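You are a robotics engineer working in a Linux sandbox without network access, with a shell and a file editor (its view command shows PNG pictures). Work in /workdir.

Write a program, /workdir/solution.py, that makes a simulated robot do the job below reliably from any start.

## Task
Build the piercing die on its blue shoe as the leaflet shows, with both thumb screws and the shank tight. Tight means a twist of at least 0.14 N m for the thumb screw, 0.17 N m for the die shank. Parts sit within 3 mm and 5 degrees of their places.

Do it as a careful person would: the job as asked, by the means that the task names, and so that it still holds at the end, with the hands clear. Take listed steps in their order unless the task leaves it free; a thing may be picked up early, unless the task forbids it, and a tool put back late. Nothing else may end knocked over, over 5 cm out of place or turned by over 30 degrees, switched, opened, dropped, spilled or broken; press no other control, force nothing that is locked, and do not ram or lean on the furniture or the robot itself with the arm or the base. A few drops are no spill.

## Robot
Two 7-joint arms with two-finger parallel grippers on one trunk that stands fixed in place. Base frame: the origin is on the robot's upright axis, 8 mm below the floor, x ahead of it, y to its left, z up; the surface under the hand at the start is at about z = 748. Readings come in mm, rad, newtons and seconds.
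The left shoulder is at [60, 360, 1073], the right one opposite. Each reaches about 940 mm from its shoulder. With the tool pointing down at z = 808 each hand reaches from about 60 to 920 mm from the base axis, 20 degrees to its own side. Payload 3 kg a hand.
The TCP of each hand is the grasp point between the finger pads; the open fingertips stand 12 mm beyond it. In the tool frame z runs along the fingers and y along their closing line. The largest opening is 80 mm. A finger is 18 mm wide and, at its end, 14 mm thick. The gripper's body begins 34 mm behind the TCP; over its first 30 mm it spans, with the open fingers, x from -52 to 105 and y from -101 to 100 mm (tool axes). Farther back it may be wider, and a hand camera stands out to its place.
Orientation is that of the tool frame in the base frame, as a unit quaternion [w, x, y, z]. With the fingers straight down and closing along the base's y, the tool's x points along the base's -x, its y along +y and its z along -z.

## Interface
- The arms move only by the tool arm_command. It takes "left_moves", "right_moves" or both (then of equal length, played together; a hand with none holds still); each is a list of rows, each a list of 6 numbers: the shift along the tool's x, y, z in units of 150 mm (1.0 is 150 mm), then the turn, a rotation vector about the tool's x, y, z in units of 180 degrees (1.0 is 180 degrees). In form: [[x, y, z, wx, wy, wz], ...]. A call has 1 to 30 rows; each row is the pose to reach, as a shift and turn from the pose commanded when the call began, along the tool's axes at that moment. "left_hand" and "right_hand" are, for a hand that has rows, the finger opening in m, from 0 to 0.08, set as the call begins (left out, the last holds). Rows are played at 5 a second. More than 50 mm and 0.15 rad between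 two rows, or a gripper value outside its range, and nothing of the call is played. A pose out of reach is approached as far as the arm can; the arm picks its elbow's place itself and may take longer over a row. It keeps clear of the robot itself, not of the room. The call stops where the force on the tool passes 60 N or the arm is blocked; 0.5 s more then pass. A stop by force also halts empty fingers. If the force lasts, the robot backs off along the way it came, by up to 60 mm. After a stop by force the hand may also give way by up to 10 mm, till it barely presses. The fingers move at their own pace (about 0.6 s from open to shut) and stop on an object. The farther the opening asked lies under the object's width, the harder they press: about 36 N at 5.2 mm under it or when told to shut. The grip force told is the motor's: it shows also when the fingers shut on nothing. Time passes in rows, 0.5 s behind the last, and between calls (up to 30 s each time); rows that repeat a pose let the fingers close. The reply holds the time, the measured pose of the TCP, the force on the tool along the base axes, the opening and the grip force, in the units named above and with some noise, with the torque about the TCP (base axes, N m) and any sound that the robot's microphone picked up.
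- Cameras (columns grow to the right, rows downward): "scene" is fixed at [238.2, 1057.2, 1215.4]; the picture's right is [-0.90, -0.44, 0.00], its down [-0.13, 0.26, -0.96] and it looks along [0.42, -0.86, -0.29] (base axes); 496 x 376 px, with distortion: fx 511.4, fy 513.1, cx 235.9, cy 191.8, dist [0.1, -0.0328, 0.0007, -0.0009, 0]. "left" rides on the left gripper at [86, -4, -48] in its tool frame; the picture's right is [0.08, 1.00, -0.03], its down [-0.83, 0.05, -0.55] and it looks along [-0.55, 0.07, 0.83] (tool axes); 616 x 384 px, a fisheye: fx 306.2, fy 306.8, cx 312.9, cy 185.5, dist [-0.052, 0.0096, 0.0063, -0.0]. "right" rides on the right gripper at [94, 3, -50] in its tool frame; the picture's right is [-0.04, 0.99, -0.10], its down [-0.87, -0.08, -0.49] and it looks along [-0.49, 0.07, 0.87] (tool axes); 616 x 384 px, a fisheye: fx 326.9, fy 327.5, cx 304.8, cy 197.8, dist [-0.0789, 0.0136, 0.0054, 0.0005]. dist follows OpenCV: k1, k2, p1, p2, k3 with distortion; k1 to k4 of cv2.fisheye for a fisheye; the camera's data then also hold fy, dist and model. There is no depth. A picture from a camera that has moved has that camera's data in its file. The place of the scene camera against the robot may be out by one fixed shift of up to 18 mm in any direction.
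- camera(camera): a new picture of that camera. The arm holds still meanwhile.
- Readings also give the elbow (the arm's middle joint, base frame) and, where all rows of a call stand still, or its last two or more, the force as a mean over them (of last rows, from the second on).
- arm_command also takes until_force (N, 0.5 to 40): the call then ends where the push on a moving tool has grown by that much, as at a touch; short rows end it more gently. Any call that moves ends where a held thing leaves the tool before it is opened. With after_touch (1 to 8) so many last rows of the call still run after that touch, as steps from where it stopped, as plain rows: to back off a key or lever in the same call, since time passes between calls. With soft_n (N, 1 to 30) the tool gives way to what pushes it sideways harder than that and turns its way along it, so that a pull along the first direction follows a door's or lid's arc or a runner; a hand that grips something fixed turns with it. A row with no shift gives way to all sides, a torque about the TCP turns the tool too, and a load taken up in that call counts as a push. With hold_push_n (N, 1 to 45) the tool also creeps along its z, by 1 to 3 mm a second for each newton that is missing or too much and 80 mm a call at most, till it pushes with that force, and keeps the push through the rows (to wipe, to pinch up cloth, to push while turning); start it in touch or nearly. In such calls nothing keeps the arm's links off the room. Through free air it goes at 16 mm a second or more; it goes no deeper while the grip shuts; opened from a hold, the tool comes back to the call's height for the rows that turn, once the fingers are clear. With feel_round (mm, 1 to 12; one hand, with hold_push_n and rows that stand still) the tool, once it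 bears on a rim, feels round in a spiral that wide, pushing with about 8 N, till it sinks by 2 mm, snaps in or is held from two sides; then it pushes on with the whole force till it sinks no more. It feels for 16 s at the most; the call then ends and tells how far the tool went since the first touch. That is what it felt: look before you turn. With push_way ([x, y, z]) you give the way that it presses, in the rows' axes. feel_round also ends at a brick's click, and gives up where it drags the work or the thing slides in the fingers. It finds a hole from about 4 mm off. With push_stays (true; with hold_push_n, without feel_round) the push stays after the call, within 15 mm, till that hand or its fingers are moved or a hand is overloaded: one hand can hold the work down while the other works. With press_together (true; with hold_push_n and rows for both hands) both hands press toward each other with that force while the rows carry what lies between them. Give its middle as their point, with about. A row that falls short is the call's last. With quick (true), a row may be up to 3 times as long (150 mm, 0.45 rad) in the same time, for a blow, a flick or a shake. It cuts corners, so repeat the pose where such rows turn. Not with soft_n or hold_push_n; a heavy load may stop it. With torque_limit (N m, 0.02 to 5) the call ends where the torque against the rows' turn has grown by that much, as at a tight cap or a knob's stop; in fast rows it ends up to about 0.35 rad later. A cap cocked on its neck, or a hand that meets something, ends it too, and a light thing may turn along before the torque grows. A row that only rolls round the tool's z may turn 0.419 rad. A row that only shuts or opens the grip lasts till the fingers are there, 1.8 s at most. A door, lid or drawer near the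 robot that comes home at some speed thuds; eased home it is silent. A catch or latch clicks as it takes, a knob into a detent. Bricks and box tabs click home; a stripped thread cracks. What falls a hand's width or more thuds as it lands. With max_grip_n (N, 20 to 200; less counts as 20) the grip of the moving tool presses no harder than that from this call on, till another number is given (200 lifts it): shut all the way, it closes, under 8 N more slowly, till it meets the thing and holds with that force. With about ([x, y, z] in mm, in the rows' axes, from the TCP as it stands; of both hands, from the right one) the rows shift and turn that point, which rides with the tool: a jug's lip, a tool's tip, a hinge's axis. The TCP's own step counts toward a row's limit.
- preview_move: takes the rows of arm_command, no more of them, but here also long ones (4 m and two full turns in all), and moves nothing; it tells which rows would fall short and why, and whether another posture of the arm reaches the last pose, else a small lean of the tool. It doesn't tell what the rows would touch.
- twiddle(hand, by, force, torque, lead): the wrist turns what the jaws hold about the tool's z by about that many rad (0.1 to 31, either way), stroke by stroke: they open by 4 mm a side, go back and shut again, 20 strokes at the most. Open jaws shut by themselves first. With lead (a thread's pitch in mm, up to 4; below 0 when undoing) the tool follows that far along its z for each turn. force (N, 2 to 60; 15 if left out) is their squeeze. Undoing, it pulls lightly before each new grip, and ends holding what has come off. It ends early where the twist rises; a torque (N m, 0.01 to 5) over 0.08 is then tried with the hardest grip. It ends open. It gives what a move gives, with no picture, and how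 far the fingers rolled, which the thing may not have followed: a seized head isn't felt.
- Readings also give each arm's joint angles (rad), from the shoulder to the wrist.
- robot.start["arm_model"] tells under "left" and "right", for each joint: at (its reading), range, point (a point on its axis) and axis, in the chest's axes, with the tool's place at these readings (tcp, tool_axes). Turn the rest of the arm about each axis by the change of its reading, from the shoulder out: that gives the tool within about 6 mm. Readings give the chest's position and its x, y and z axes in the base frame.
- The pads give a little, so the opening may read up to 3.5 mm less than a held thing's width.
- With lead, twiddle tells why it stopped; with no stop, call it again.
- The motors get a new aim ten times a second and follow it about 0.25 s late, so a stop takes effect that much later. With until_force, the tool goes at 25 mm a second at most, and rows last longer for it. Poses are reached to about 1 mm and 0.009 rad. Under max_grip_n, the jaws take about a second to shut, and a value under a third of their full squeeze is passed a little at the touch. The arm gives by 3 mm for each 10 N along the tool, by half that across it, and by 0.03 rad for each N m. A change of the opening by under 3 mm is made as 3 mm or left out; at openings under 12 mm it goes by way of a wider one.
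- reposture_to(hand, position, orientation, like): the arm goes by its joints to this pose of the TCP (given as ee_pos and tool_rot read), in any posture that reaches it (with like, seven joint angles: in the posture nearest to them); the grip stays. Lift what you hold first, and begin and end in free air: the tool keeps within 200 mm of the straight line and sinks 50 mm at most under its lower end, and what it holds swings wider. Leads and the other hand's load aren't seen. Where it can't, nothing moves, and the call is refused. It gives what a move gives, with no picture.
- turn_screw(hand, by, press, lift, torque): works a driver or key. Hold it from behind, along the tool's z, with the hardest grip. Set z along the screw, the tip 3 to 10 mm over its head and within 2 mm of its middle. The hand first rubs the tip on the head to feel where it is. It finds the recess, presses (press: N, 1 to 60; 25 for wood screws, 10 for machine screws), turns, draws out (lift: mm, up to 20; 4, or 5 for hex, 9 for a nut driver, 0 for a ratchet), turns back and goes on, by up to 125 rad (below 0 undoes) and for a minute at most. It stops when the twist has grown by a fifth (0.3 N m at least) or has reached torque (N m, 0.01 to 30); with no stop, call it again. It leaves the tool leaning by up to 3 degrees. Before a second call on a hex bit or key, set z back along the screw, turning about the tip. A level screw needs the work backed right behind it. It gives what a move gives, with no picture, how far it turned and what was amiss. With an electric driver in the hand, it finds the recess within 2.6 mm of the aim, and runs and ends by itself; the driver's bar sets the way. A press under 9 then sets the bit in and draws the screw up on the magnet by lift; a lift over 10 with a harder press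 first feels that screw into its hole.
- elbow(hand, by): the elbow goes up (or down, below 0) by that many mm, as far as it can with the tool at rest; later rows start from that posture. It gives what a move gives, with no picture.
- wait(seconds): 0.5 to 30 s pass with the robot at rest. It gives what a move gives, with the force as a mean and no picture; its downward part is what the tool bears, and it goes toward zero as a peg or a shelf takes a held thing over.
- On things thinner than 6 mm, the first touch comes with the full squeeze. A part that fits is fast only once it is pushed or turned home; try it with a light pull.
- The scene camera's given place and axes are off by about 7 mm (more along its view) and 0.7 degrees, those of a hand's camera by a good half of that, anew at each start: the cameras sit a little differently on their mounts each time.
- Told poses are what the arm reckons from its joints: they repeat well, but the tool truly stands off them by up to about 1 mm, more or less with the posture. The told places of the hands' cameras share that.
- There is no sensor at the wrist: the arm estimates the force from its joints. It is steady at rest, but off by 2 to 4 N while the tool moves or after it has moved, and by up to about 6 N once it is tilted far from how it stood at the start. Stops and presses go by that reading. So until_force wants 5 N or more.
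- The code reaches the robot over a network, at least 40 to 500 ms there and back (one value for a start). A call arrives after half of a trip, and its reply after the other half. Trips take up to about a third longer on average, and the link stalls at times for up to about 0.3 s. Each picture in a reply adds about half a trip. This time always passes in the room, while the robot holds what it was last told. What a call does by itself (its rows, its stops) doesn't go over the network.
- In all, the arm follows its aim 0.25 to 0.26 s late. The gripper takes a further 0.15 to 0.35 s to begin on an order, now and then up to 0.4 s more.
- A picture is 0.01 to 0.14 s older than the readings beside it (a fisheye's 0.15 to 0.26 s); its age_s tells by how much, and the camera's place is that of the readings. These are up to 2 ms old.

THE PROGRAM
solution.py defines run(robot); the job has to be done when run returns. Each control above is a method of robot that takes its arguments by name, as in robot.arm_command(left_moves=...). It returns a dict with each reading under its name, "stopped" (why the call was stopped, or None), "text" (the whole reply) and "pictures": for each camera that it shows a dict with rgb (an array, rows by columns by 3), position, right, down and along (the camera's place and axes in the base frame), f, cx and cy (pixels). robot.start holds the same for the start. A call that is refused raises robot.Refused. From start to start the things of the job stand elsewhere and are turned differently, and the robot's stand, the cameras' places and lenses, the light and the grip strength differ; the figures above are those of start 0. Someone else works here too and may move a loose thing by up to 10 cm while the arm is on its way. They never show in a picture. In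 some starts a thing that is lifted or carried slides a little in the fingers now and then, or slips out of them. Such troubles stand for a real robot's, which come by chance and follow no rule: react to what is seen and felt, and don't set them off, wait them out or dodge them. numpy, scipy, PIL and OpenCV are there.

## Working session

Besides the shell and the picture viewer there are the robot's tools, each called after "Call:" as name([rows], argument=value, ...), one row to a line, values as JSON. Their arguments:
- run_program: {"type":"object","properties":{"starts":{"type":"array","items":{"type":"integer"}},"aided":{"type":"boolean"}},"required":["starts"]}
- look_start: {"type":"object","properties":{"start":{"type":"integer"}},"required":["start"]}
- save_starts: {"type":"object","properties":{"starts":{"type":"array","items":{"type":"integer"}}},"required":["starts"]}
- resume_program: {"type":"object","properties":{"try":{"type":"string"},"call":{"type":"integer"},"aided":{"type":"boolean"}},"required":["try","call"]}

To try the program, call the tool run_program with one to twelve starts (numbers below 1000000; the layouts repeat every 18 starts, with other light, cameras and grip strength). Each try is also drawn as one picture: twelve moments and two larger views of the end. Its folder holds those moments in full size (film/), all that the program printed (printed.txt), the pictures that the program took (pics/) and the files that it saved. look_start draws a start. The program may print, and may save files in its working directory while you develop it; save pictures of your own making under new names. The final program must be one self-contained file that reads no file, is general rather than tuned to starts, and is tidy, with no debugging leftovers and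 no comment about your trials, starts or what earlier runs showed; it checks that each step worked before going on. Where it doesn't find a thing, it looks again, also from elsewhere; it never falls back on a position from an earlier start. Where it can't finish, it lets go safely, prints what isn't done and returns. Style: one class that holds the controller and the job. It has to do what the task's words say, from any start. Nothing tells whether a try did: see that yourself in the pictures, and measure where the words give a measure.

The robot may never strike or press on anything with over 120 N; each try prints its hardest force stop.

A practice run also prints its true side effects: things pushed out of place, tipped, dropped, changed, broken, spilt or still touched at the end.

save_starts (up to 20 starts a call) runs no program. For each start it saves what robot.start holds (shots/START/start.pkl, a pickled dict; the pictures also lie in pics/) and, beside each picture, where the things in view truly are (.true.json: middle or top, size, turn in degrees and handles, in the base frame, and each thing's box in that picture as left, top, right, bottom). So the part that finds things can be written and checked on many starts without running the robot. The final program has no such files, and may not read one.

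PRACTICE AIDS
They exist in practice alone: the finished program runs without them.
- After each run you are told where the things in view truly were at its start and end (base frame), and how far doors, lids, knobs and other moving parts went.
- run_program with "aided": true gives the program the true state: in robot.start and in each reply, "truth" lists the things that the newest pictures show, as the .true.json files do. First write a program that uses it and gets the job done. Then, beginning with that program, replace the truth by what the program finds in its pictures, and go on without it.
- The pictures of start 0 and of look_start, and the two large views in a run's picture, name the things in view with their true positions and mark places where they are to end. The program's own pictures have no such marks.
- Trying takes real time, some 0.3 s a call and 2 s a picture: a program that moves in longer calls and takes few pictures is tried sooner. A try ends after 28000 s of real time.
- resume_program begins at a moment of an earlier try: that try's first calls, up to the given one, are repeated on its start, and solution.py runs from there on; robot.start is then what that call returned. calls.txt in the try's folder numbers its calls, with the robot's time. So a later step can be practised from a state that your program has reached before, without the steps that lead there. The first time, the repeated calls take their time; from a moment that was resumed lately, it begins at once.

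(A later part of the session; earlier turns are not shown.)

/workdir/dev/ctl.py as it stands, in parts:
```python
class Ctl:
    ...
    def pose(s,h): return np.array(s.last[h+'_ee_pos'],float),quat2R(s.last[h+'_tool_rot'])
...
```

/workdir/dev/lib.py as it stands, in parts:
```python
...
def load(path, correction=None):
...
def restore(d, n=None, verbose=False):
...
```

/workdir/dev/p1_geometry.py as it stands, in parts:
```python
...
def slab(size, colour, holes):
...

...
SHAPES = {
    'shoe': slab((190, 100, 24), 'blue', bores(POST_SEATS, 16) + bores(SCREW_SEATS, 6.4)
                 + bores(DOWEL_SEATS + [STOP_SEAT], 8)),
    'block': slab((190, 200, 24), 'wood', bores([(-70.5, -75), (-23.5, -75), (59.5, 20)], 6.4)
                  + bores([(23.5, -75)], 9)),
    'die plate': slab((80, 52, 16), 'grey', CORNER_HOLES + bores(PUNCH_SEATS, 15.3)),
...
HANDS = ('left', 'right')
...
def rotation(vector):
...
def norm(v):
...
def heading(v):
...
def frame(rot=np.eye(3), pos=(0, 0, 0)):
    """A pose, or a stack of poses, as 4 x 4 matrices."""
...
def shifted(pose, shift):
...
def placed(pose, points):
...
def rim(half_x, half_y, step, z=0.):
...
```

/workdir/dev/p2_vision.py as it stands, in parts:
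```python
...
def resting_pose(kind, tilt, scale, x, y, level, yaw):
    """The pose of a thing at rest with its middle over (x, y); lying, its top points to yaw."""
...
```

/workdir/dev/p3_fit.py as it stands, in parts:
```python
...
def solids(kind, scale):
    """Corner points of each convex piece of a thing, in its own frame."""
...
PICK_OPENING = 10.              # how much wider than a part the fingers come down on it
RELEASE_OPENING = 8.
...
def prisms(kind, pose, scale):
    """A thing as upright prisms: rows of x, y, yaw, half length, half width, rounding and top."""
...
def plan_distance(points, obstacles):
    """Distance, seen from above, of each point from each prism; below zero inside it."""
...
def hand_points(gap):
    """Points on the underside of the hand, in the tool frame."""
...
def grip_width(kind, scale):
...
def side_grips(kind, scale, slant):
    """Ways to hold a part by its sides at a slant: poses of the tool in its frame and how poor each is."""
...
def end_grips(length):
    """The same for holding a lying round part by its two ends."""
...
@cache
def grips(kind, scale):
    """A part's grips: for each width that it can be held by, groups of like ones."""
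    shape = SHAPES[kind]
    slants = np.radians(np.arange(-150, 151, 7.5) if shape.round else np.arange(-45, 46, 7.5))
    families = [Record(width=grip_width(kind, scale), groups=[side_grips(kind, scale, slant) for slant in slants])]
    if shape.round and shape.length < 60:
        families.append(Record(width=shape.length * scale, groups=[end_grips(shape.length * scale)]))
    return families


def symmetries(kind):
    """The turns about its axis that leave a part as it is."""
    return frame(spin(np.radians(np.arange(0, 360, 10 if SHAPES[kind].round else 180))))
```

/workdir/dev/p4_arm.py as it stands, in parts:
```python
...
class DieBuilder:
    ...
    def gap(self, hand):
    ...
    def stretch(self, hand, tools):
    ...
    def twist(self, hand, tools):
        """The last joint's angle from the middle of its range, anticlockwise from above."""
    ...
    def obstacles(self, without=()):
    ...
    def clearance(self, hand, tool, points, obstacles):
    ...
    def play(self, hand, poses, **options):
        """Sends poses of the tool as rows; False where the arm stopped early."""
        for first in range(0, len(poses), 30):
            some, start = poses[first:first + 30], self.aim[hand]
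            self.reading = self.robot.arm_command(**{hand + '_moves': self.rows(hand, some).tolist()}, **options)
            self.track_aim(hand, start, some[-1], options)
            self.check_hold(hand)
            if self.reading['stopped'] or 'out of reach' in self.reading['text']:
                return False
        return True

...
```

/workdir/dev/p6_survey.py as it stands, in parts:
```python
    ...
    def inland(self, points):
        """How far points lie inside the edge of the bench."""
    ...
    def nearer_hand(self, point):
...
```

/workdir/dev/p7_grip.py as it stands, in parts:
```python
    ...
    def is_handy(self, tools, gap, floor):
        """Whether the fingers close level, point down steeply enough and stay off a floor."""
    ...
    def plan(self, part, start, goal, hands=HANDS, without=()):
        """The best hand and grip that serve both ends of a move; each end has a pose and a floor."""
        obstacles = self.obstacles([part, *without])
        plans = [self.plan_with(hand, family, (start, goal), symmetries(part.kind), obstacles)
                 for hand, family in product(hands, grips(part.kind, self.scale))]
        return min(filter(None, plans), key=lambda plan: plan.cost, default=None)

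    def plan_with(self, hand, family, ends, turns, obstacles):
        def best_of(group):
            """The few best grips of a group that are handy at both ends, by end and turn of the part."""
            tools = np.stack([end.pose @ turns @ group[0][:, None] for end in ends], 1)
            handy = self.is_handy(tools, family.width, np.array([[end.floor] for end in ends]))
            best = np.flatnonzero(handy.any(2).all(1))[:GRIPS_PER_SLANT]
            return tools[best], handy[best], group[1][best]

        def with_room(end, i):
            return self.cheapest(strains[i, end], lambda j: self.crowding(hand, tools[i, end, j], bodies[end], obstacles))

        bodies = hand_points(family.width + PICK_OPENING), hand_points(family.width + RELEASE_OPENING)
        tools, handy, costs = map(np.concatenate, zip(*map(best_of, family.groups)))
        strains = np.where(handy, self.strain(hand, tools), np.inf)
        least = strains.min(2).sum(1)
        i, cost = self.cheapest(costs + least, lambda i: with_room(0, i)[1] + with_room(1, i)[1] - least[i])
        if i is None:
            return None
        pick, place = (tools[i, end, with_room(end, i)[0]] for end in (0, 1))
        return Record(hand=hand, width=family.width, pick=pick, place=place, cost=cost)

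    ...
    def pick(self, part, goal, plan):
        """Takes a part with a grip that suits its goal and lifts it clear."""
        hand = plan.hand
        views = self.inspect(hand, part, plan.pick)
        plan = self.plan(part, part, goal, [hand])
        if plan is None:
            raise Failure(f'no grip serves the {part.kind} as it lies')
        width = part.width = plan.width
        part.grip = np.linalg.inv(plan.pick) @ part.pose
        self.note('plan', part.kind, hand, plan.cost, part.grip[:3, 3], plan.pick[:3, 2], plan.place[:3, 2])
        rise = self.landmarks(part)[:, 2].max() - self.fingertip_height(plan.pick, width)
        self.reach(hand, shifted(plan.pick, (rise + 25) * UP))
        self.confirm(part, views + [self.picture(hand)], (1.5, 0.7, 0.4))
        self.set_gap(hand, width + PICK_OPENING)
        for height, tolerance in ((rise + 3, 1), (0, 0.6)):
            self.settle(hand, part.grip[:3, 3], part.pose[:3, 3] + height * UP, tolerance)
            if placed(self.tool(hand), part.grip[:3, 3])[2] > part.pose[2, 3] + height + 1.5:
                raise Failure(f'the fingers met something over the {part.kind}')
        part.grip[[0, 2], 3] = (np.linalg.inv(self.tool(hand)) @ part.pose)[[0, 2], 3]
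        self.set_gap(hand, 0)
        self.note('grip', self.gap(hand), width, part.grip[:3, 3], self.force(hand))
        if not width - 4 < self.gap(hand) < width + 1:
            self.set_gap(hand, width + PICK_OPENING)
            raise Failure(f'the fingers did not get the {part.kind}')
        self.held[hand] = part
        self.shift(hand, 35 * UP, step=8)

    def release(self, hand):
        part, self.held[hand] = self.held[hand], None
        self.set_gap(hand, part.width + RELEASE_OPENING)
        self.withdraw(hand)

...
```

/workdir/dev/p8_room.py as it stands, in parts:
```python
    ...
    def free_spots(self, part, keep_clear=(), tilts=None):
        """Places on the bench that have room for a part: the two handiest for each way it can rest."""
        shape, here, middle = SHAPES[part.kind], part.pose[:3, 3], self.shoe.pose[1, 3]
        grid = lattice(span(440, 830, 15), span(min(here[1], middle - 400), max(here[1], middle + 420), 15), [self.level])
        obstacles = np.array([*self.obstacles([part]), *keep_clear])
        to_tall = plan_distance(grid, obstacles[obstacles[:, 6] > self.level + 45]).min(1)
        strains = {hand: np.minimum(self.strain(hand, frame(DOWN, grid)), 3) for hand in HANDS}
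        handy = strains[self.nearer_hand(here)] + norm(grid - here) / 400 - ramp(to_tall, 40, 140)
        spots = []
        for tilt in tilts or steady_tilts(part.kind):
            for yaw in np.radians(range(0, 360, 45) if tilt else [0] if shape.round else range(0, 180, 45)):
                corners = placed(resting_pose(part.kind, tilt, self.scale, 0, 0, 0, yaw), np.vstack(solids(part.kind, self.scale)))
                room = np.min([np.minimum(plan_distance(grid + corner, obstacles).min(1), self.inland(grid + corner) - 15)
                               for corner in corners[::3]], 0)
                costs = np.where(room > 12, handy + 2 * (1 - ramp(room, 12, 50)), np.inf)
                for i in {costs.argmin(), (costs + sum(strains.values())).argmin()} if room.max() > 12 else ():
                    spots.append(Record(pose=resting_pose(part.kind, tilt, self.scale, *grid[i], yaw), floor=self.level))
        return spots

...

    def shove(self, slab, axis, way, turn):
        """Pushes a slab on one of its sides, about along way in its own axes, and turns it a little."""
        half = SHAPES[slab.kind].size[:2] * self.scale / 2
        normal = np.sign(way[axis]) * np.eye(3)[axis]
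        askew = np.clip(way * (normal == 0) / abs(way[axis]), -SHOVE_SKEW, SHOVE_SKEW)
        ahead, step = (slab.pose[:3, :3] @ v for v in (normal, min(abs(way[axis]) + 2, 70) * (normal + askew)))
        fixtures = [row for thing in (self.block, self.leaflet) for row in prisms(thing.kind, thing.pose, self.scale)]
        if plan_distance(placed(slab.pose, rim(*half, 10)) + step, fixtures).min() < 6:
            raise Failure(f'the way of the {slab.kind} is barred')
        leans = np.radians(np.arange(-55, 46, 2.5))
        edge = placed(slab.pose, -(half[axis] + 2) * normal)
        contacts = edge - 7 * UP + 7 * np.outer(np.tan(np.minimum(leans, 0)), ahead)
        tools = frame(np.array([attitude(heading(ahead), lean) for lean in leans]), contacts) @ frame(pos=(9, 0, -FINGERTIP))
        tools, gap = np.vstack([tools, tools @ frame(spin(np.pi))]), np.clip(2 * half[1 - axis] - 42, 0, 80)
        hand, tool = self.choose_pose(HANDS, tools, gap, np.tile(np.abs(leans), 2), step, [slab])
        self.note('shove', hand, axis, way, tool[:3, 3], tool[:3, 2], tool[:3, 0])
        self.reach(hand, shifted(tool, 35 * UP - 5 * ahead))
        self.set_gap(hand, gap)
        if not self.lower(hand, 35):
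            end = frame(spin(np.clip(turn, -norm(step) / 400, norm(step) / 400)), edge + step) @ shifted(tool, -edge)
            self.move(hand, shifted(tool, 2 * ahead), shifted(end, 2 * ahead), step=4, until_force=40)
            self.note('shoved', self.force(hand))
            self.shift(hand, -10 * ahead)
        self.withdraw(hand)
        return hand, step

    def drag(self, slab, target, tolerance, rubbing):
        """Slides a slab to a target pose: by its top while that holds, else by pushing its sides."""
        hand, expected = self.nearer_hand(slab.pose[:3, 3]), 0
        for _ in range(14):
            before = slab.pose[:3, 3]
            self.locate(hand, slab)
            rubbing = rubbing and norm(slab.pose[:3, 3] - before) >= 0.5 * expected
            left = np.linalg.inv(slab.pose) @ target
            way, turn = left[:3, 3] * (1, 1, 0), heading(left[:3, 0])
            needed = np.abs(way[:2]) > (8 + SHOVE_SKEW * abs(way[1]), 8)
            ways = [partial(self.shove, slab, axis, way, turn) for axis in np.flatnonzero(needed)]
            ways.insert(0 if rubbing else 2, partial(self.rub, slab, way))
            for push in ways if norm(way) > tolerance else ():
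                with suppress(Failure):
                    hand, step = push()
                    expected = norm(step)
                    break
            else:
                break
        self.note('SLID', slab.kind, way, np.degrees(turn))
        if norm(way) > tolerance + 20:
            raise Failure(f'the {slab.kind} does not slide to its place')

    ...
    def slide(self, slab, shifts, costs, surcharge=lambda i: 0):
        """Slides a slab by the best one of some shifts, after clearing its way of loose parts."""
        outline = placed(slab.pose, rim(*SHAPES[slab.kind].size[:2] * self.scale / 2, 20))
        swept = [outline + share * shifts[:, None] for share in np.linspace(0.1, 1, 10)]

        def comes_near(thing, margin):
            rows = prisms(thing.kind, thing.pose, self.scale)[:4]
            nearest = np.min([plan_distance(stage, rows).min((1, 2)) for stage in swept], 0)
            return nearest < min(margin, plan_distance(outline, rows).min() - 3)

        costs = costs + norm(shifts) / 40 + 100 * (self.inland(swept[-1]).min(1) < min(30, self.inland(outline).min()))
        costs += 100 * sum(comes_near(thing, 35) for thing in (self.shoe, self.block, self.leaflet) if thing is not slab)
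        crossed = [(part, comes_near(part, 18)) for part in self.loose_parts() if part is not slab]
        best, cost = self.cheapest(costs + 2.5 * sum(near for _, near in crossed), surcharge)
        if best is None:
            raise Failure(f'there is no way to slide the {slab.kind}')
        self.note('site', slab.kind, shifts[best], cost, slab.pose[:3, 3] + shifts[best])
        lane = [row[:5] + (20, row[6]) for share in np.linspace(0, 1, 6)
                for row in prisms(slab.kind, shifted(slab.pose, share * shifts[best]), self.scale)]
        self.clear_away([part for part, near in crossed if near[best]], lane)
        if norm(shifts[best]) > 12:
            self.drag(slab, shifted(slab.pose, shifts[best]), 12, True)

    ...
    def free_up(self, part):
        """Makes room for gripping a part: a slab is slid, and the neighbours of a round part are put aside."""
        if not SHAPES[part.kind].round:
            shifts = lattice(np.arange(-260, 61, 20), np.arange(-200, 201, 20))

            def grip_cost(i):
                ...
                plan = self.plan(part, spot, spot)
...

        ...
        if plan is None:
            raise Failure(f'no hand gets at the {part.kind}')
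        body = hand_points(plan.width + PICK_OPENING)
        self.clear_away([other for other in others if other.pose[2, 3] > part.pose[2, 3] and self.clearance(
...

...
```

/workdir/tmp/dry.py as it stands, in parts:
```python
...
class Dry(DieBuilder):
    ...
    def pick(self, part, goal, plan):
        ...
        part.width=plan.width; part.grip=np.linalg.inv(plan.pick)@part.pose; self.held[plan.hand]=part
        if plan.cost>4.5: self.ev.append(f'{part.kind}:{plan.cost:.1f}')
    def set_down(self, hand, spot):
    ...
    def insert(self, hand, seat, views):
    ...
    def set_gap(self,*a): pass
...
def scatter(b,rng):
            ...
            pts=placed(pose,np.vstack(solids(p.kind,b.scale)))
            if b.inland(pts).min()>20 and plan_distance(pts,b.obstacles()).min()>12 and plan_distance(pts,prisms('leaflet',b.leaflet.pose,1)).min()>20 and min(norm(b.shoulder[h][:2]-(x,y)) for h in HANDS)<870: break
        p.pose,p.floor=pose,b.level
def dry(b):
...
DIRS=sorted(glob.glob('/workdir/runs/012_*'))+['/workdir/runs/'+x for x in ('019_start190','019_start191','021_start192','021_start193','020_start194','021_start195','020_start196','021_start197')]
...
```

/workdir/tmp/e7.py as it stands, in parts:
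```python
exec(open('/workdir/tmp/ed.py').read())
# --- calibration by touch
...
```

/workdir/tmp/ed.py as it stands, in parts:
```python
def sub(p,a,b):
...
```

View /workdir/tmp/a.png

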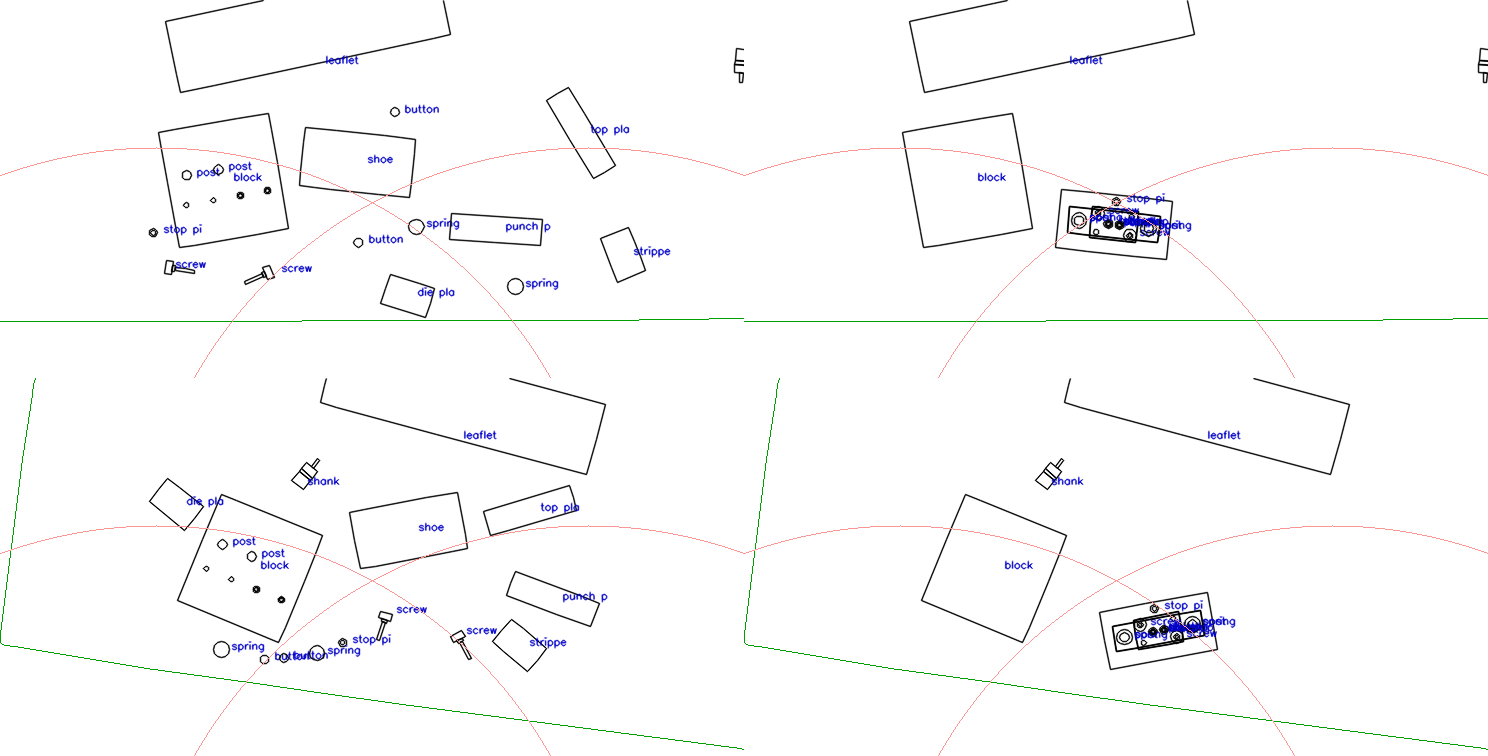

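```bash
cd /workdir; cat > tmp/t23.py <<'E'
exec(open('/workdir/dev/lib.py').read())
b=restore('runs/021_start197'); p=b.parts[-1]; obs=b.obstacles(b.parts)
fam=grips('shank',b.scale)[0]
for tools,costs in fam.groups:
    t=(p.pose@symmetries('shank')@tools[:,None]); ok=b.is_handy(t,fam.width,p.floor)
    if not ok.any(): continue
    s=np.where(ok,b.stretch('left',t),999); i=np.unravel_index(s.argmin(),s.shape)
    if s[i]<740: print(t[i][:3,2],t[i][:3,0],t[i][:3,3],s[i].round(1),costs[i[0]].round(1),b.twist('left',t[i]).round(2),b.clearance('left',t[i],hand_points(34),obs).round(1), 'first8',s[ok.any(1)][:8].min(1).round())
E
python tmp/t23.py; ls shots; python - <<'E'
import json,glob
for s in (0,17):
    for f in glob.glob(f'/workdir/shots/{s}/**/*scene*.true.json',recursive=True)[:1]:
        t=json.load(open(f)); t=t['things'] if isinstance(t,dict) else t
        print(s,[(x['name'][:9],x['centre'][:2]) for x in t])
E
```

```text
[ 0.2  -0.17 -0.97] [-0.74  0.62 -0.26] [876.85 129.81 763.78] 726.2 5.1 0.31 11.8 first8 [742. 740. 743. 744. 739. 741. 740. 743.]
[ 0.29 -0.24 -0.92] [-0.71  0.59 -0.38] [876.85 129.81 763.78] 709.9 4.2 0.26 -4.0 first8 [724. 725. 726. 728. 722. 723. 725. 722.]
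[ 0.38 -0.32 -0.87] [-0.67  0.55 -0.5 ] [875.7  130.77 762.28] 696.0 4.2 0.19 -21.3 first8 [711. 712. 713. 709. 715. 708. 710. 709.]
[ 0.47 -0.39 -0.79] [-0.61  0.51 -0.61] [875.7  130.77 760.78] 687.2 3.6 0.1 -38.4 first8 [702. 703. 704. 700. 705. 699. 712. 698.]
[ 0.54 -0.45 -0.71] [-0.54  0.45 -0.71] [876.85 129.81 760.78] 682.8 3.2 -0.03 -53.4 first8 [697. 696. 698. 700. 694. 693. 707. 692.]
[ 0.61 -0.51 -0.61] [-0.47  0.39 -0.79] [876.85 129.81 760.78] 680.1 3.3 -0.21 -55.4 first8 [694. 696. 693. 697. 692. 704. 690. 711.]
[ 0.61 -0.51 -0.61] [ 0.47 -0.39  0.79] [876.85 129.81 760.78] 680.1 3.3 2.93 -14.6 first8 [694. 696. 693. 697. 692. 704. 690. 711.]
[ 0.54 -0.45 -0.71] [ 0.54 -0.45  0.71] [876.85 129.81 760.78] 682.8 3.2 3.11 -12.3 first8 [697. 696. 698. 700. 694. 693. 707. 692.]
[ 0.47 -0.39 -0.79] [ 0.61 -0.51  0.61] [875.7  130.77 760.78] 687.2 3.6 -3.04 -3.2 first8 [702. 703. 704. 700. 705. 699. 712. 698.]
[ 0.38 -0.32 -0.87] [ 0.67 -0.55  0.5 ] [875.7  130.77 762.28] 696.0 4.2 -2.95 7.3 first8 [711. 712. 713. 709. 715. 708. 710. 709.]
[ 0.29 -0.24 -0.92] [ 0.71 -0.59  0.38] [876.85 129.81 763.78] 709.9 4.2 -2.88 17.6 first8 [724. 725. 726. 728. 722. 723. 725. 722.]
[ 0.2  -0.17 -0.97] [ 0.74 -0.62  0.26] [876.85 129.81 763.78] 726.2 5.1 -2.83 23.6 first8 [742. 740. 743. 744. 739. 741. 740. 743.]
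0
1
10
11
12
13
14
15
16
17
18
1802
19
2
20
21
22
23
24
25
26
27
28
29
3
30
31
32
33
34
35
36
4
5
6
7
8
9
0 [('dowel pin', [738.0, 199.0]), ('guide pos', [806.0, 316.0]), ('dowel pin', [746.0, 244.0]), ('guide pos', [798.0, 264.0]), ('die plate', [765.0, -383.0]), ('die butto', [591.0, 262.0]), ('die butto', [659.0, -210.0]), ('stripper ', [680.0, -314.0]), ('lift spri', [662.0, -137.0]), ('lift spri', [633.0, 19.0]), ('punch pla', [807.0, -238.0]), ('headed pu', [753.0, 289.0]), ('headed pu', [760.0, 333.0]), ('top plate', [920.0, -243.0]), ('stop pin', [698.0, 68.0]), ('thumb scr', [645.0, 90.0])]
17 [('dowel pin', [743.0, 277.0]), ('guide pos', [783.0, 249.0]), ('dowel pin', [725.0, 235.0]), ('guide pos', [763.0, 201.0]), ('die plate', [851.0, 327.0]), ('die butto', [592.0, 180.0]), ('die butto', [594.0, 147.0]), ('stripper ', [615.0, -245.0]), ('lift spri', [603.0, 92.0]), ('lift spri', [609.0, 251.0]), ('punch pla', [692.0, -301.0]), ('headed pu', [708.0, 193.0]), ('headed pu', [691.0, 151.0]), ('top plate', [839.0, -263.0]), ('stop pin', [620.0, 50.0]), ('thumb scr', [614.0, -151.0])]
```

```bash
cd /workdir; python - <<'E'
exec(open('/workdir/tmp/ed.py').read())
old=open('dev/p3_fit.py').read()
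i=old.index('@cache\ndef grips'); j=old.index('def symmetries')
new='''@cache
def square_grips(kind, scale):
    """A part's grips: for each width that it can be held by, the opening and groups of like grips."""
    shape = SHAPES[kind]
    slants = np.radians(np.arange(-150, 151, 7.5) if shape.round else np.arange(-45, 46, 7.5))
    families = [(grip_width(kind, scale), [side_grips(kind, scale, slant) for slant in slants])]
    if shape.round and shape.length < 60:
        families.append((shape.length * scale, [end_grips(shape.length * scale)]))
    return [Record(width=width, opening=width + PICK_OPENING, groups=groups) for width, groups in families]


@cache
def skew_grips(kind, scale):
    """The same with the fingers askew to a lying part, which they turn as they close."""
    width, slants = grip_width(kind, scale), np.radians(np.outer((-1, 1), np.arange(45, 136, 15))).ravel()
    square = [side_grips(kind, scale, slant) for slant in slants]
    return [Record(width=width, opening=width / np.cos(skew) + 30 * abs(np.tan(skew)) + PICK_OPENING,
                   groups=[(frame(rotation([skew, 0, 0]) @ tools[:, :3, :3], tools[:, :3, 3]), costs + 2 + 4 * abs(skew))
                           for tools, costs in square]) for skew in np.radians([-44, -22, 22, 44])]


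'''
open('dev/p3_fit.py','w').write(old[:i]+new+old[j:])
sub('p7','''        obstacles = self.obstacles([part, *without])
        plans = [self.plan_with(hand, family, (start, goal), symmetries(part.kind), obstacles)
                 for hand, family in product(hands, grips(part.kind, self.scale))]
        return min(filter(None, plans), key=lambda plan: plan.cost, default=None)
''','''        obstacles = self.obstacles([part, *without])
        lying = max(abs(end.pose[2, 2]) for end in (start, goal)) < 0.5
        for grips in (square_grips, skew_grips)[:1 + lying]:
            plans = [self.plan_with(hand, family, (start, goal), symmetries(part.kind), obstacles)
                     for hand, family in product(hands, grips(part.kind, self.scale))]
            if any(plans):
                return min(filter(None, plans), key=lambda plan: plan.cost)
        return None
''')
sub('p7',"bodies = hand_points(family.width + PICK_OPENING), hand_points","bodies = hand_points(family.opening), hand_points")
sub('p7',"Record(hand=hand, width=family.width, pick=pick,","Record(hand=hand, width=family.width, opening=family.opening, pick=pick,")
sub('p7','''        self.set_gap(hand, width + PICK_OPENING)
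        for height''','''        self.set_gap(hand, plan.opening)
        for height''')
sub('p7','''        if not width - 4 < self.gap(hand) < width + 1:
            self.set_gap(hand, width + PICK_OPENING)''','''        if not width - 4 < self.gap(hand) < plan.opening - PICK_OPENING + 1:
            self.set_gap(hand, plan.opening)''')
sub('p7',"self.set_gap(hand, part.width + RELEASE_OPENING)","self.set_gap(hand, max(part.width, self.gap(hand)) + RELEASE_OPENING)")
sub('p8',"body = hand_points(plan.width + PICK_OPENING)","body = hand_points(plan.opening)")
s=open('tmp/dry.py').read()
s=s.replace("        if plan.cost>4.5: self.ev.append(f'{part.kind}:{plan.cost:.1f}')","        if plan.cost>4.5: self.ev.append(f'{part.kind}:{plan.cost:.1f}'+(f'SKEW{plan.opening:.0f}' if plan.opening>plan.width+11 else ''))")
s=s.replace("<870: break","<882: break")
open('tmp/dry.py','w').write(s)
E
(python tmp/dry.py 16 17 18 19 20 21 22 23 24 25 26 > tmp/o1.txt 2>&1 &) ; timeout 560 python tmp/dry.py 27 28 29 30 31 32 33 34 35 36; cat tmp/o1.txt
```

```text
27 36 r-stop pin rub-punch plate r-stripper rub-shoe rub-shoe r-screw(end) r-spring s0 s1 s1
28 31 r-die plate r-button rub-shoe rub-shoe r-screw(end) r-screw(end) s1 s1
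29 21 r-spring r-top plate rub-shoe rub-shoe r-screw(end) s1 s1 s1
30 38 r-spring r-stop pin rub-shoe r-screw(end) rub-die plate r-screw(end) rub-top plate s1
31 32 r-button r-shank(end) rub-shoe rub-shoe r-screw(end) r-screw(end) s1 s1
32 25 r-button rub-shoe rub-shoe r-screw r-shank(end) s0 s1 s1
33 22 r-spring r-stripper rub-shoe rub-shoe rub-shoe r-screw(end) s1 s1 s1
34 39 r-button r-stripper rub-shoe rub-shoe r-screw(end) screw:9.5SKEW68 r-screw rub-top plate r-shank(end) s1 s1
35 26 r-screw(end) r-screw(end) r-punch plate
36 63 r-button r-top plate rub-shoe rub-shoe FAIL no grip brings the button to its seat
16 45 r-screw(end) r-screw(end) rub-shoe rub-shoe r-screw(end) r-screw(end) shank:6.9SKEW48 r-shank s1 s1 s1
17 35 r-punch plate r-screw(end) rub-shoe rub-shoe r-screw(end) r-shank(end) s0 s1 s1
18 19 screw:5.3 r-screw r-top plate
19 27 rub-shoe rub-shoe r-die plate r-screw(end) r-screw(end) s1 s1
20 40 r-button r-punch plate rub-shoe rub-shoe rub-die plate screw:9.2SKEW68 r-screw r-shank(end) s1 s1 FAIL the shoe does not slide to its place
21 17 r-spring r-punch plate rub-shoe rub-shoe s1 s1
22 25 r-punch plate rub-shoe rub-shoe r-screw(end) r-shank(end) s0 s1
23 12 r-top plate rub-shoe rub-shoe rub-stripper rub-stripper FAIL no hand gets at the screw
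24 27 r-shank(end) rub-shoe rub-shoe r-die plate r-stripper r-screw(end) rub-top plate s0 s1 s0
25 43 r-top plate r-screw(end) rub-shoe rub-shoe FAIL no grip brings the button to its seat
```

```bash
cd /workdir; python -c "
import cv2,numpy as np
cv2.imwrite('tmp/a.png',np.vstack([cv2.imread(f'tmp/dry_{i}.png')[20:350] for i in (36,20,23,25)]))"
```

```text
(no output)
```

View /workdir/tmp/a.png

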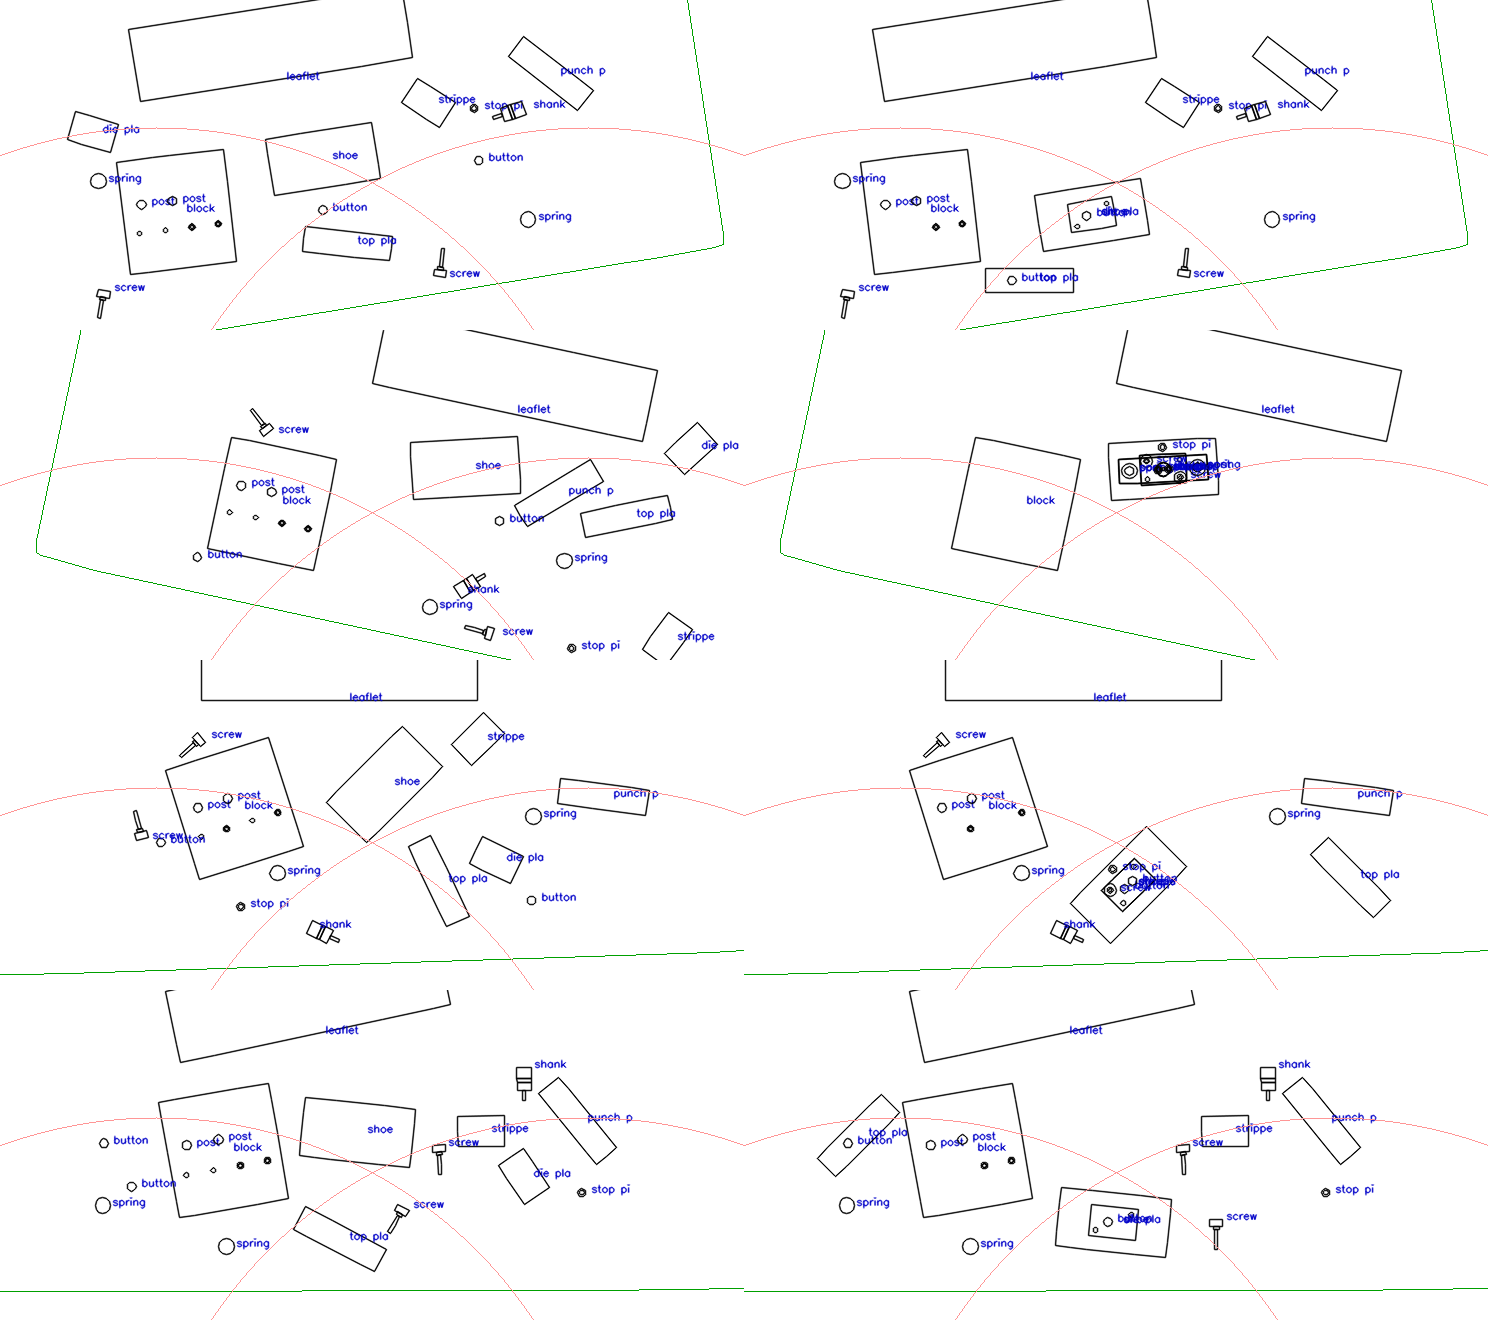

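```bash
cd /workdir; python - <<'E'
exec(open('/workdir/tmp/ed.py').read())
sub('p8','''                corners = placed(resting_pose(part.kind, tilt, self.scale, 0, 0, 0, yaw), np.vstack(solids(part.kind, self.scale)))
                room = np.min([np.minimum(plan_distance(grid + corner, obstacles).min(1), self.inland(grid + corner) - 15)
                               for corner in corners[::3]], 0)
''','''                room = np.min([np.minimum(plan_distance(grid + point, obstacles).min(1), self.inland(grid + point) - 15)
                               for point in placed(resting_pose(part.kind, tilt, self.scale, 0, 0, 0, yaw), body)], 0)
''')
sub('p8','''        spots = []
        for tilt in tilts''','''        spots, body = [], np.vstack(solids(part.kind, self.scale))[::3]
        if not shape.round:
            body = np.vstack([body, np.unique(body * (1, 0, 0), axis=0)])
        for tilt in tilts''')
E
cat > tmp/t24.py <<'E'
import sys; sys.argv=sys.argv[:1]
exec(open('/workdir/tmp/dry.py').read())
b=restore(DIRS[20%len(DIRS)]); scatter(b,np.random.default_rng(20))
sh=Dry.shove
def shove(self,slab,axis,way,turn):
    try: return sh(self,slab,axis,way,turn)
    except Failure as f:
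        print(axis,way,slab.pose[:3,3],f, plan_distance(placed(slab.pose,rim(90,48,10)),prisms('block',self.block.pose,self.scale)).min()); raise
Dry.shove=shove
cp=Dry.choose_pose
def choose(self,hands,tools,gap,costs=0.,onward=0.,without=()):
    try: return cp(self,hands,tools,gap,costs,onward,without)
    except Failure:
        if len(tools)==82:
            for t in tools[2::4]: print(t[:3,2],t[2,0].round(1),[(self.stretch(h,t).round(),self.stretch(h,shifted(t,onward)).round(),self.twist(h,t).round(1)) for h in HANDS[:1]],self.clearance('left',t,hand_points(gap),self.obstacles(without)).round()) if not hasattr(self,'once') else 0
            self.once=1
        raise
Dry.choose_pose=choose
dry(b); print(b.ev)
E
python tmp/t24.py | sed 's/np.float64//g'
```

```text
[-0.04  0.76 -0.64] 0.8 [((718.0), (778.0), (-0.1))] -59.0
[-0.03  0.64 -0.77] 0.6 [((694.0), (753.0), (-0.1))] -63.0
[-0.03  0.5  -0.87] 0.5 [((670.0), (727.0), (-0.1))] -41.0
[-0.02  0.34 -0.94] 0.3 [((647.0), (702.0), (-0.2))] -21.0
[-0.01  0.17 -0.98] 0.2 [((626.0), (679.0), (-0.2))] -21.0
[ 0.  0. -1.] 0.0 [((607.0), (659.0), (-0.3))] -21.0
[ 0.01 -0.17 -0.98] -0.2 [((591.0), (640.0), (-0.3))] -15.0
[ 0.02 -0.34 -0.94] -0.3 [((579.0), (626.0), (-0.4))] -4.0
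[ 0.03 -0.5  -0.87] -0.5 [((571.0), (616.0), (-0.5))] -17.0
[ 0.03 -0.64 -0.77] -0.6 [((566.0), (609.0), (-0.7))] -40.0
[-0.04  0.79 -0.61] -0.8 [((723.0), (784.0), (3.0))] -56.0
[-0.04  0.67 -0.74] -0.7 [((700.0), (759.0), (3.0))] -68.0
[-0.03  0.54 -0.84] -0.5 [((676.0), (734.0), (3.0))] -47.0
[-0.02  0.38 -0.92] -0.4 [((652.0), (709.0), (3.0))] -22.0
[-0.01  0.22 -0.98] -0.2 [((631.0), (685.0), (3.0))] -21.0
[-0.    0.04 -1.  ] -0.0 [((611.0), (663.0), (2.9))] -21.0
[ 0.01 -0.13 -0.99] 0.1 [((595.0), (645.0), (2.8))] -21.0
[ 0.02 -0.3  -0.95] 0.3 [((582.0), (629.0), (2.7))] -17.0
[ 0.02 -0.46 -0.89] 0.5 [((572.0), (618.0), (2.6))] -11.0
[ 0.03 -0.61 -0.79] 0.6 [((567.0), (611.0), (2.5))] -3.0
0 [105.85 114.29   0.  ] [677.83 -55.27 772.43] no hand gets to [673.  42. 780.] 40.50664558486595
0 [88.35 44.29  0.  ] [748.65 -69.08 772.43] no hand gets to [744.  28. 780.] 39.34128534921841
0 [76.78 -2.    0.  ] [795.48 -78.22 772.43] no hand gets to [790.  19. 780.] 46.68172368529492
['r-button', 'r-punch plate', 'rub-shoe', 'rub-shoe', 'rub-die plate', 'screw:9.2SKEW68', 'r-screw', 'r-shank(end)', 's1', 's1', 'FAIL the shoe does not slide to its place']
```

```bash
cd /workdir; python - <<'E'
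exec(open('/workdir/tmp/ed.py').read())
sub('p8','''    def shove(self, slab, axis, way, turn):
        """Pushes a slab on one of its sides, about along way in its own axes, and turns it a little."""
        half = SHAPES[slab.kind].size[:2] * self.scale / 2
''','''    def outline(self, slab):
        return placed(slab.pose, rim(*SHAPES[slab.kind].size[:2] * self.scale / 2, 15))

    def shove(self, slab, axis, way, turn, by):
        """Moves a slab about along way, in its own axes, and turns it a little, by pushing a side of the slab by."""
        half = SHAPES[by.kind].size[:2] * self.scale / 2
''')
sub('p8',"plan_distance(placed(slab.pose, rim(*half, 10)) + step, fixtures)","plan_distance(self.outline(slab) + step, fixtures)")
sub('p8',"edge = placed(slab.pose, -(half[axis] + 2) * normal)","edge = placed(by.pose, -(half[axis] + 2) * normal)")
sub('p8',"np.tile(np.abs(leans), 2), step, [slab])","np.tile(np.abs(leans), 2), step, [by])")
sub('p8',"        outline = placed(slab.pose, rim(*SHAPES[slab.kind].size[:2] * self.scale / 2, 20))\n","        outline = self.outline(slab)\n")
sub('p8','''            ways = [partial(self.shove, slab, axis, way, turn) for axis in np.flatnonzero(needed)]
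            ways.insert(0 if rubbing else 2,''','''            ways = [partial(self.shove, slab, axis, way, turn, by) for axis, by in sides if needed[axis]]
            ways.insert(0 if rubbing else len(ways),''')
sub('p8','''        hand, expected = self.nearer_hand(slab.pose[:3, 3]), 0
''','''        hand, expected = self.nearer_hand(slab.pose[:3, 3]), 0
        tops = [(0, seat.part) for seat in self.seats if seat.kind == 'top plate' and seat.part and slab is self.shoe]
        sides = [(0, slab), *tops, (1, slab)]
''')
E
cat > tmp/t25.py <<'E'
import sys; sys.argv=sys.argv[:1]
exec(open('/workdir/tmp/dry.py').read())
im=np.full((560,1300,3),255,np.uint8); R=[];Db=[];Dn=[]
for d in DIRS+['/workdir/runs/018_start184']:
    b=restore(d); L=b.leaflet.pose; F=frame(L[:3,:3],L[:3,3]); Fi=np.linalg.inv(F)
    px=lambda p:(placed(Fi,p)[...,:2]*(1,-1)+(650,40)).round().astype(np.int32)
    for t in (b.shoe,b.block): cv2.polylines(im,[cv2.convexHull(px(b.outline(t)))],True,(200,200,200))
    cv2.polylines(im,[px(np.c_[b.bench,b.bench[:,0]*0])],True,(150,230,150))
    for p in b.parts:
        if p.kind in('post','dowel','punch') or p.pose is None: continue
        pts=placed(p.pose,np.vstack(solids(p.kind,b.scale))); c=placed(p.pose,(0,0,-SHAPES[p.kind].length/2))
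        r=min(norm(b.shoulder[h][:2]-c[:2]) for h in HANDS)
        cv2.putText(im,{'screw':'s','shank':'K','button':'b','spring':'g','stop pin':'p'}.get(p.kind,'#'),tuple(px(c)+(-4,4)),0,.45,(0,0,255) if r>840 else (0,0,0),1,cv2.LINE_AA)
        R.append(r); Db.append(plan_distance(pts,prisms('block',b.block.pose,b.scale)).min()); Dn.append(plan_distance(pts,b.obstacles([p])).min())
    print(d[-3:],L[:2,3].round(),np.degrees(heading(L[:3,1])).round(),end=' | ')
print(); print(np.sort(R)[-14:].round(),np.sort(Db)[:14].round(),np.sort(Dn)[:20].round(),sep='\n'); cv2.imwrite('/workdir/tmp/a.png',im)
E
python tmp/t25.py
```

```text
180 [980. 135.] -6.0 | 181 [ 925. -285.] -15.0 | 182 [895. 160.] 9.0 | 183 [ 890. -225.] -12.0 | 185 [ 995. -135.] -18.0 | 186 [900. 270.] 9.0 | 187 [960.  55.] 0.0 | 188 [950. 120.] -3.0 | 189 [955.  95.] 12.0 | 190 [ 940. -195.] -12.0 | 191 [985.  85.] 0.0 | 192 [ 925. -255.] -12.0 | 193 [ 950. -120.] -9.0 | 194 [965. -60.] 0.0 | 195 [950. 215.] 6.0 | 196 [975.  70.] 3.0 | 197 [ 960. -135.] -15.0 | 184 [1025.   10.] -12.0 | 
[838. 839. 843. 845. 849. 849. 851. 868. 874. 875. 876. 882. 882. 926.]
[ 2.  6.  9. 17. 17. 20. 20. 20. 20. 23. 23. 25. 25. 28.]
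[ 2.  6.  9. 17. 17. 17. 17. 17. 18. 18. 18. 18. 18. 18. 18. 18. 19. 19. 19. 19.]
```

View /workdir/tmp/a.png

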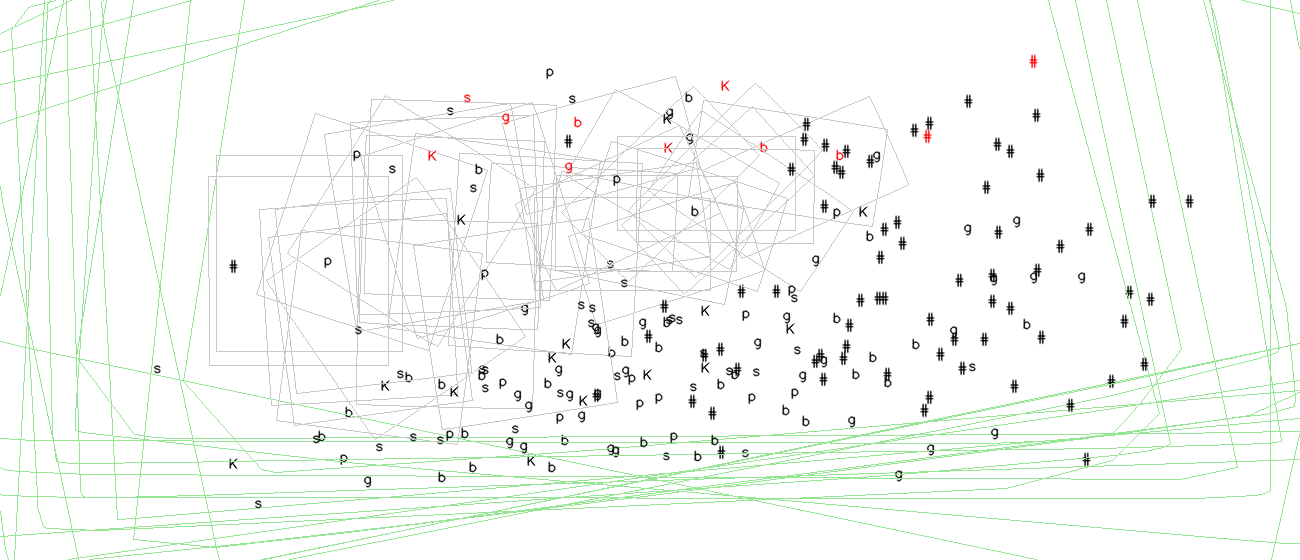

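```bash
cd /workdir; grep -a "slipped" runs/0[12]*/log.txt | cut -c1-120; for x in $(grep -a "FAILURE.*slipped" runs/0[12]*/log.txt | sed 's/\/log.txt:\[/:/' | cut -d' ' -f1); do d=${x%:*}; n=${x#*:}; echo == $d $n; awk -v a=$((n-6)) -v b=$n '$1>=a&&$1<=b' $d/trace.txt | grep -v "preview\|until_force" | sed "s/arm_command//; s/M\[[^]]*\]//; s/ q7 [-0-9.]*//" | cut -c1-330; done; ./lgr 021_start180 444 470
```

```text
runs/019_start191/log.txt:[408 t777 r760] FAILURE the stripper slipped out of the fingers
runs/020_start193/log.txt:[583 t1163 r1440] FAILURE the screw slipped out of the fingers
runs/020_start194/log.txt:[530 t1166 r1609] FAILURE the post slipped out of the fingers
runs/020_start197/log.txt:[594 t1111 r967] FAILURE the dowel slipped out of the fingers
runs/021_start180/log.txt:[444 t907 r950] FAILURE the stripper slipped out of the fingers
== runs/019_start191 408
402  {'right_moves': 8} t766.7 [652.1, -391.3, 791.5] F[-0.8, -1.8, 0.2]  gap 79.8 0.1 
403 camera {'camera': 'right'}  taken
404  {'right_moves': 1, 'right_hand': 0.06402813197720578} t768.9 [652.1, -391.4, 791.6] F[-0.8, -1.8, 0.2]  gap 63.8 0.1 
407  {'right_moves': 1, 'right_hand': 0.0} t774.8 [652.6, -392.5, 757.2] F[-0.5, -0.2, 0.8]  gap 49.8 43.9 
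408  {'right_moves': 6} t776.6 [653.7, -392.1, 788.1] F[-0.8, 0.3, -2.3]  gap 36.1 0.1 stopped in row 5 (right hand): the held thing left the tool; the commanded pose is now the measured one
== runs/020_start193 583
577  {'right_moves': 1, 'right_hand': 0.030503968205471504} t1152.6 [748.7, -558.4, 808.6] F[0.0, -0.8, -0.1]  gap 30.2 0.0 
580  {'right_moves': 1, 'right_hand': 0.0} t1157.9 [746.9, -558.5, 762.8] F[1.6, -0.3, 2.0]  gap 18.9 42.4 
581  {'right_moves': 6} t1159.9 [747.0, -558.7, 798.3] F[2.0, 0.8, -0.3]  gap 18.9 41.8 
583  {'right_moves': 18} t1162.6 [663.4, -377.0, 838.8] F[1.7, -0.4, -0.4]  gap 0.0 30.6 stopped in row 8 (right hand): the held thing left the tool; the commanded pose is now the measured one
== runs/020_start194 530
524  {'left_moves': 1, 'left_hand': 0.0} t1156.6 [726.9, 275.5, 849.7] F[-1.2, 0.5, -1.0]  gap 14.7 45.1 
525  {'left_moves': 6} t1158.4 [726.8, 275.6, 885.0] F[-2.5, 1.6, -6.1]  gap 14.7 45.1 
527  {'left_moves': 17} t1163.0 [736.0, 37.0, 919.7] F[-0.5, 0.1, -2.6]  gap 14.7 45.2 
528 camera {'camera': 'left'}  taken
530  {'left_moves': 12} t1166.1 [592.8, -94.3, 897.2] F[-0.8, -0.6, -0.1]  gap 0.0 34.2 stopped in row 9 (left hand): the held thing left the tool; the commanded pose is now the measured one
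== runs/020_start197 594
588  {'left_moves': 1, 'left_hand': 0.017684357085319218} t1100.5 [740.8, 277.7, 825.2] F[-0.3, 0.7, 1.6]  gap 17.3 0.0 
593  {'left_moves': 1, 'left_hand': 0.0} t1109.2 [742.8, 278.2, 783.4] F[-0.1, 0.7, -0.1]  gap 6.7 45.8 
594  {'left_moves': 6} t1111.1 [742.7, 278.0, 817.2] F[-0.2, 1.2, 0.4]  gap 0.0 32.5 stopped in row 6 (left hand): the held thing left the tool; the commanded pose is now the measured one
== runs/021_start180 444
441  {'right_moves': 1, 'right_hand': 0.0} t902.0 [693.7, -328.8, 762.3] F[-1.2, -0.5, 1.8]  gap 50.0 58.4 
442  {'right_moves': 6} t904.1 [693.7, -329.2, 797.2] F[-2.3, 0.0, -3.4]  gap 50.0 57.8 
444  {'right_moves': 14} t906.6 [695.1, -183.4, 839.0] F[-0.2, 0.3, 0.6]  gap 0.0 44.5 stopped in row 6 (right hand): the held thing left the tool; the commanded pose is now the measured one
[444 t907] FAILURE the stripper slipped out of the fingers
[452 t917] found stripper 0.97 [ 687.31 -235.13 758.83] 1.00
[458 t925] slab die plate 0.98 [691.39 -5.26 786.61] [-0. 0.04 -0.17] 15.83
[464 t933] found stripper 0.94 [ 687.47 -235.08 759.04] 1.00
[464 t933] confirm stripper 0.96 [0.94 0.97] [ 687.48 -235.07 759.08] [0.01 0.01 0.04]
[464 t933] plan stripper right 1.93 [-20.29 0. 0.86] [ 0.07 -0.11 -0.99] [ 0.04 -0.13 -0.99]
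[467 t937] confirm stripper 0.97 [0.93 0.97 0.98] [ 687.45 -235.1 759.02] [-0.02 -0.03 -0.06]
```

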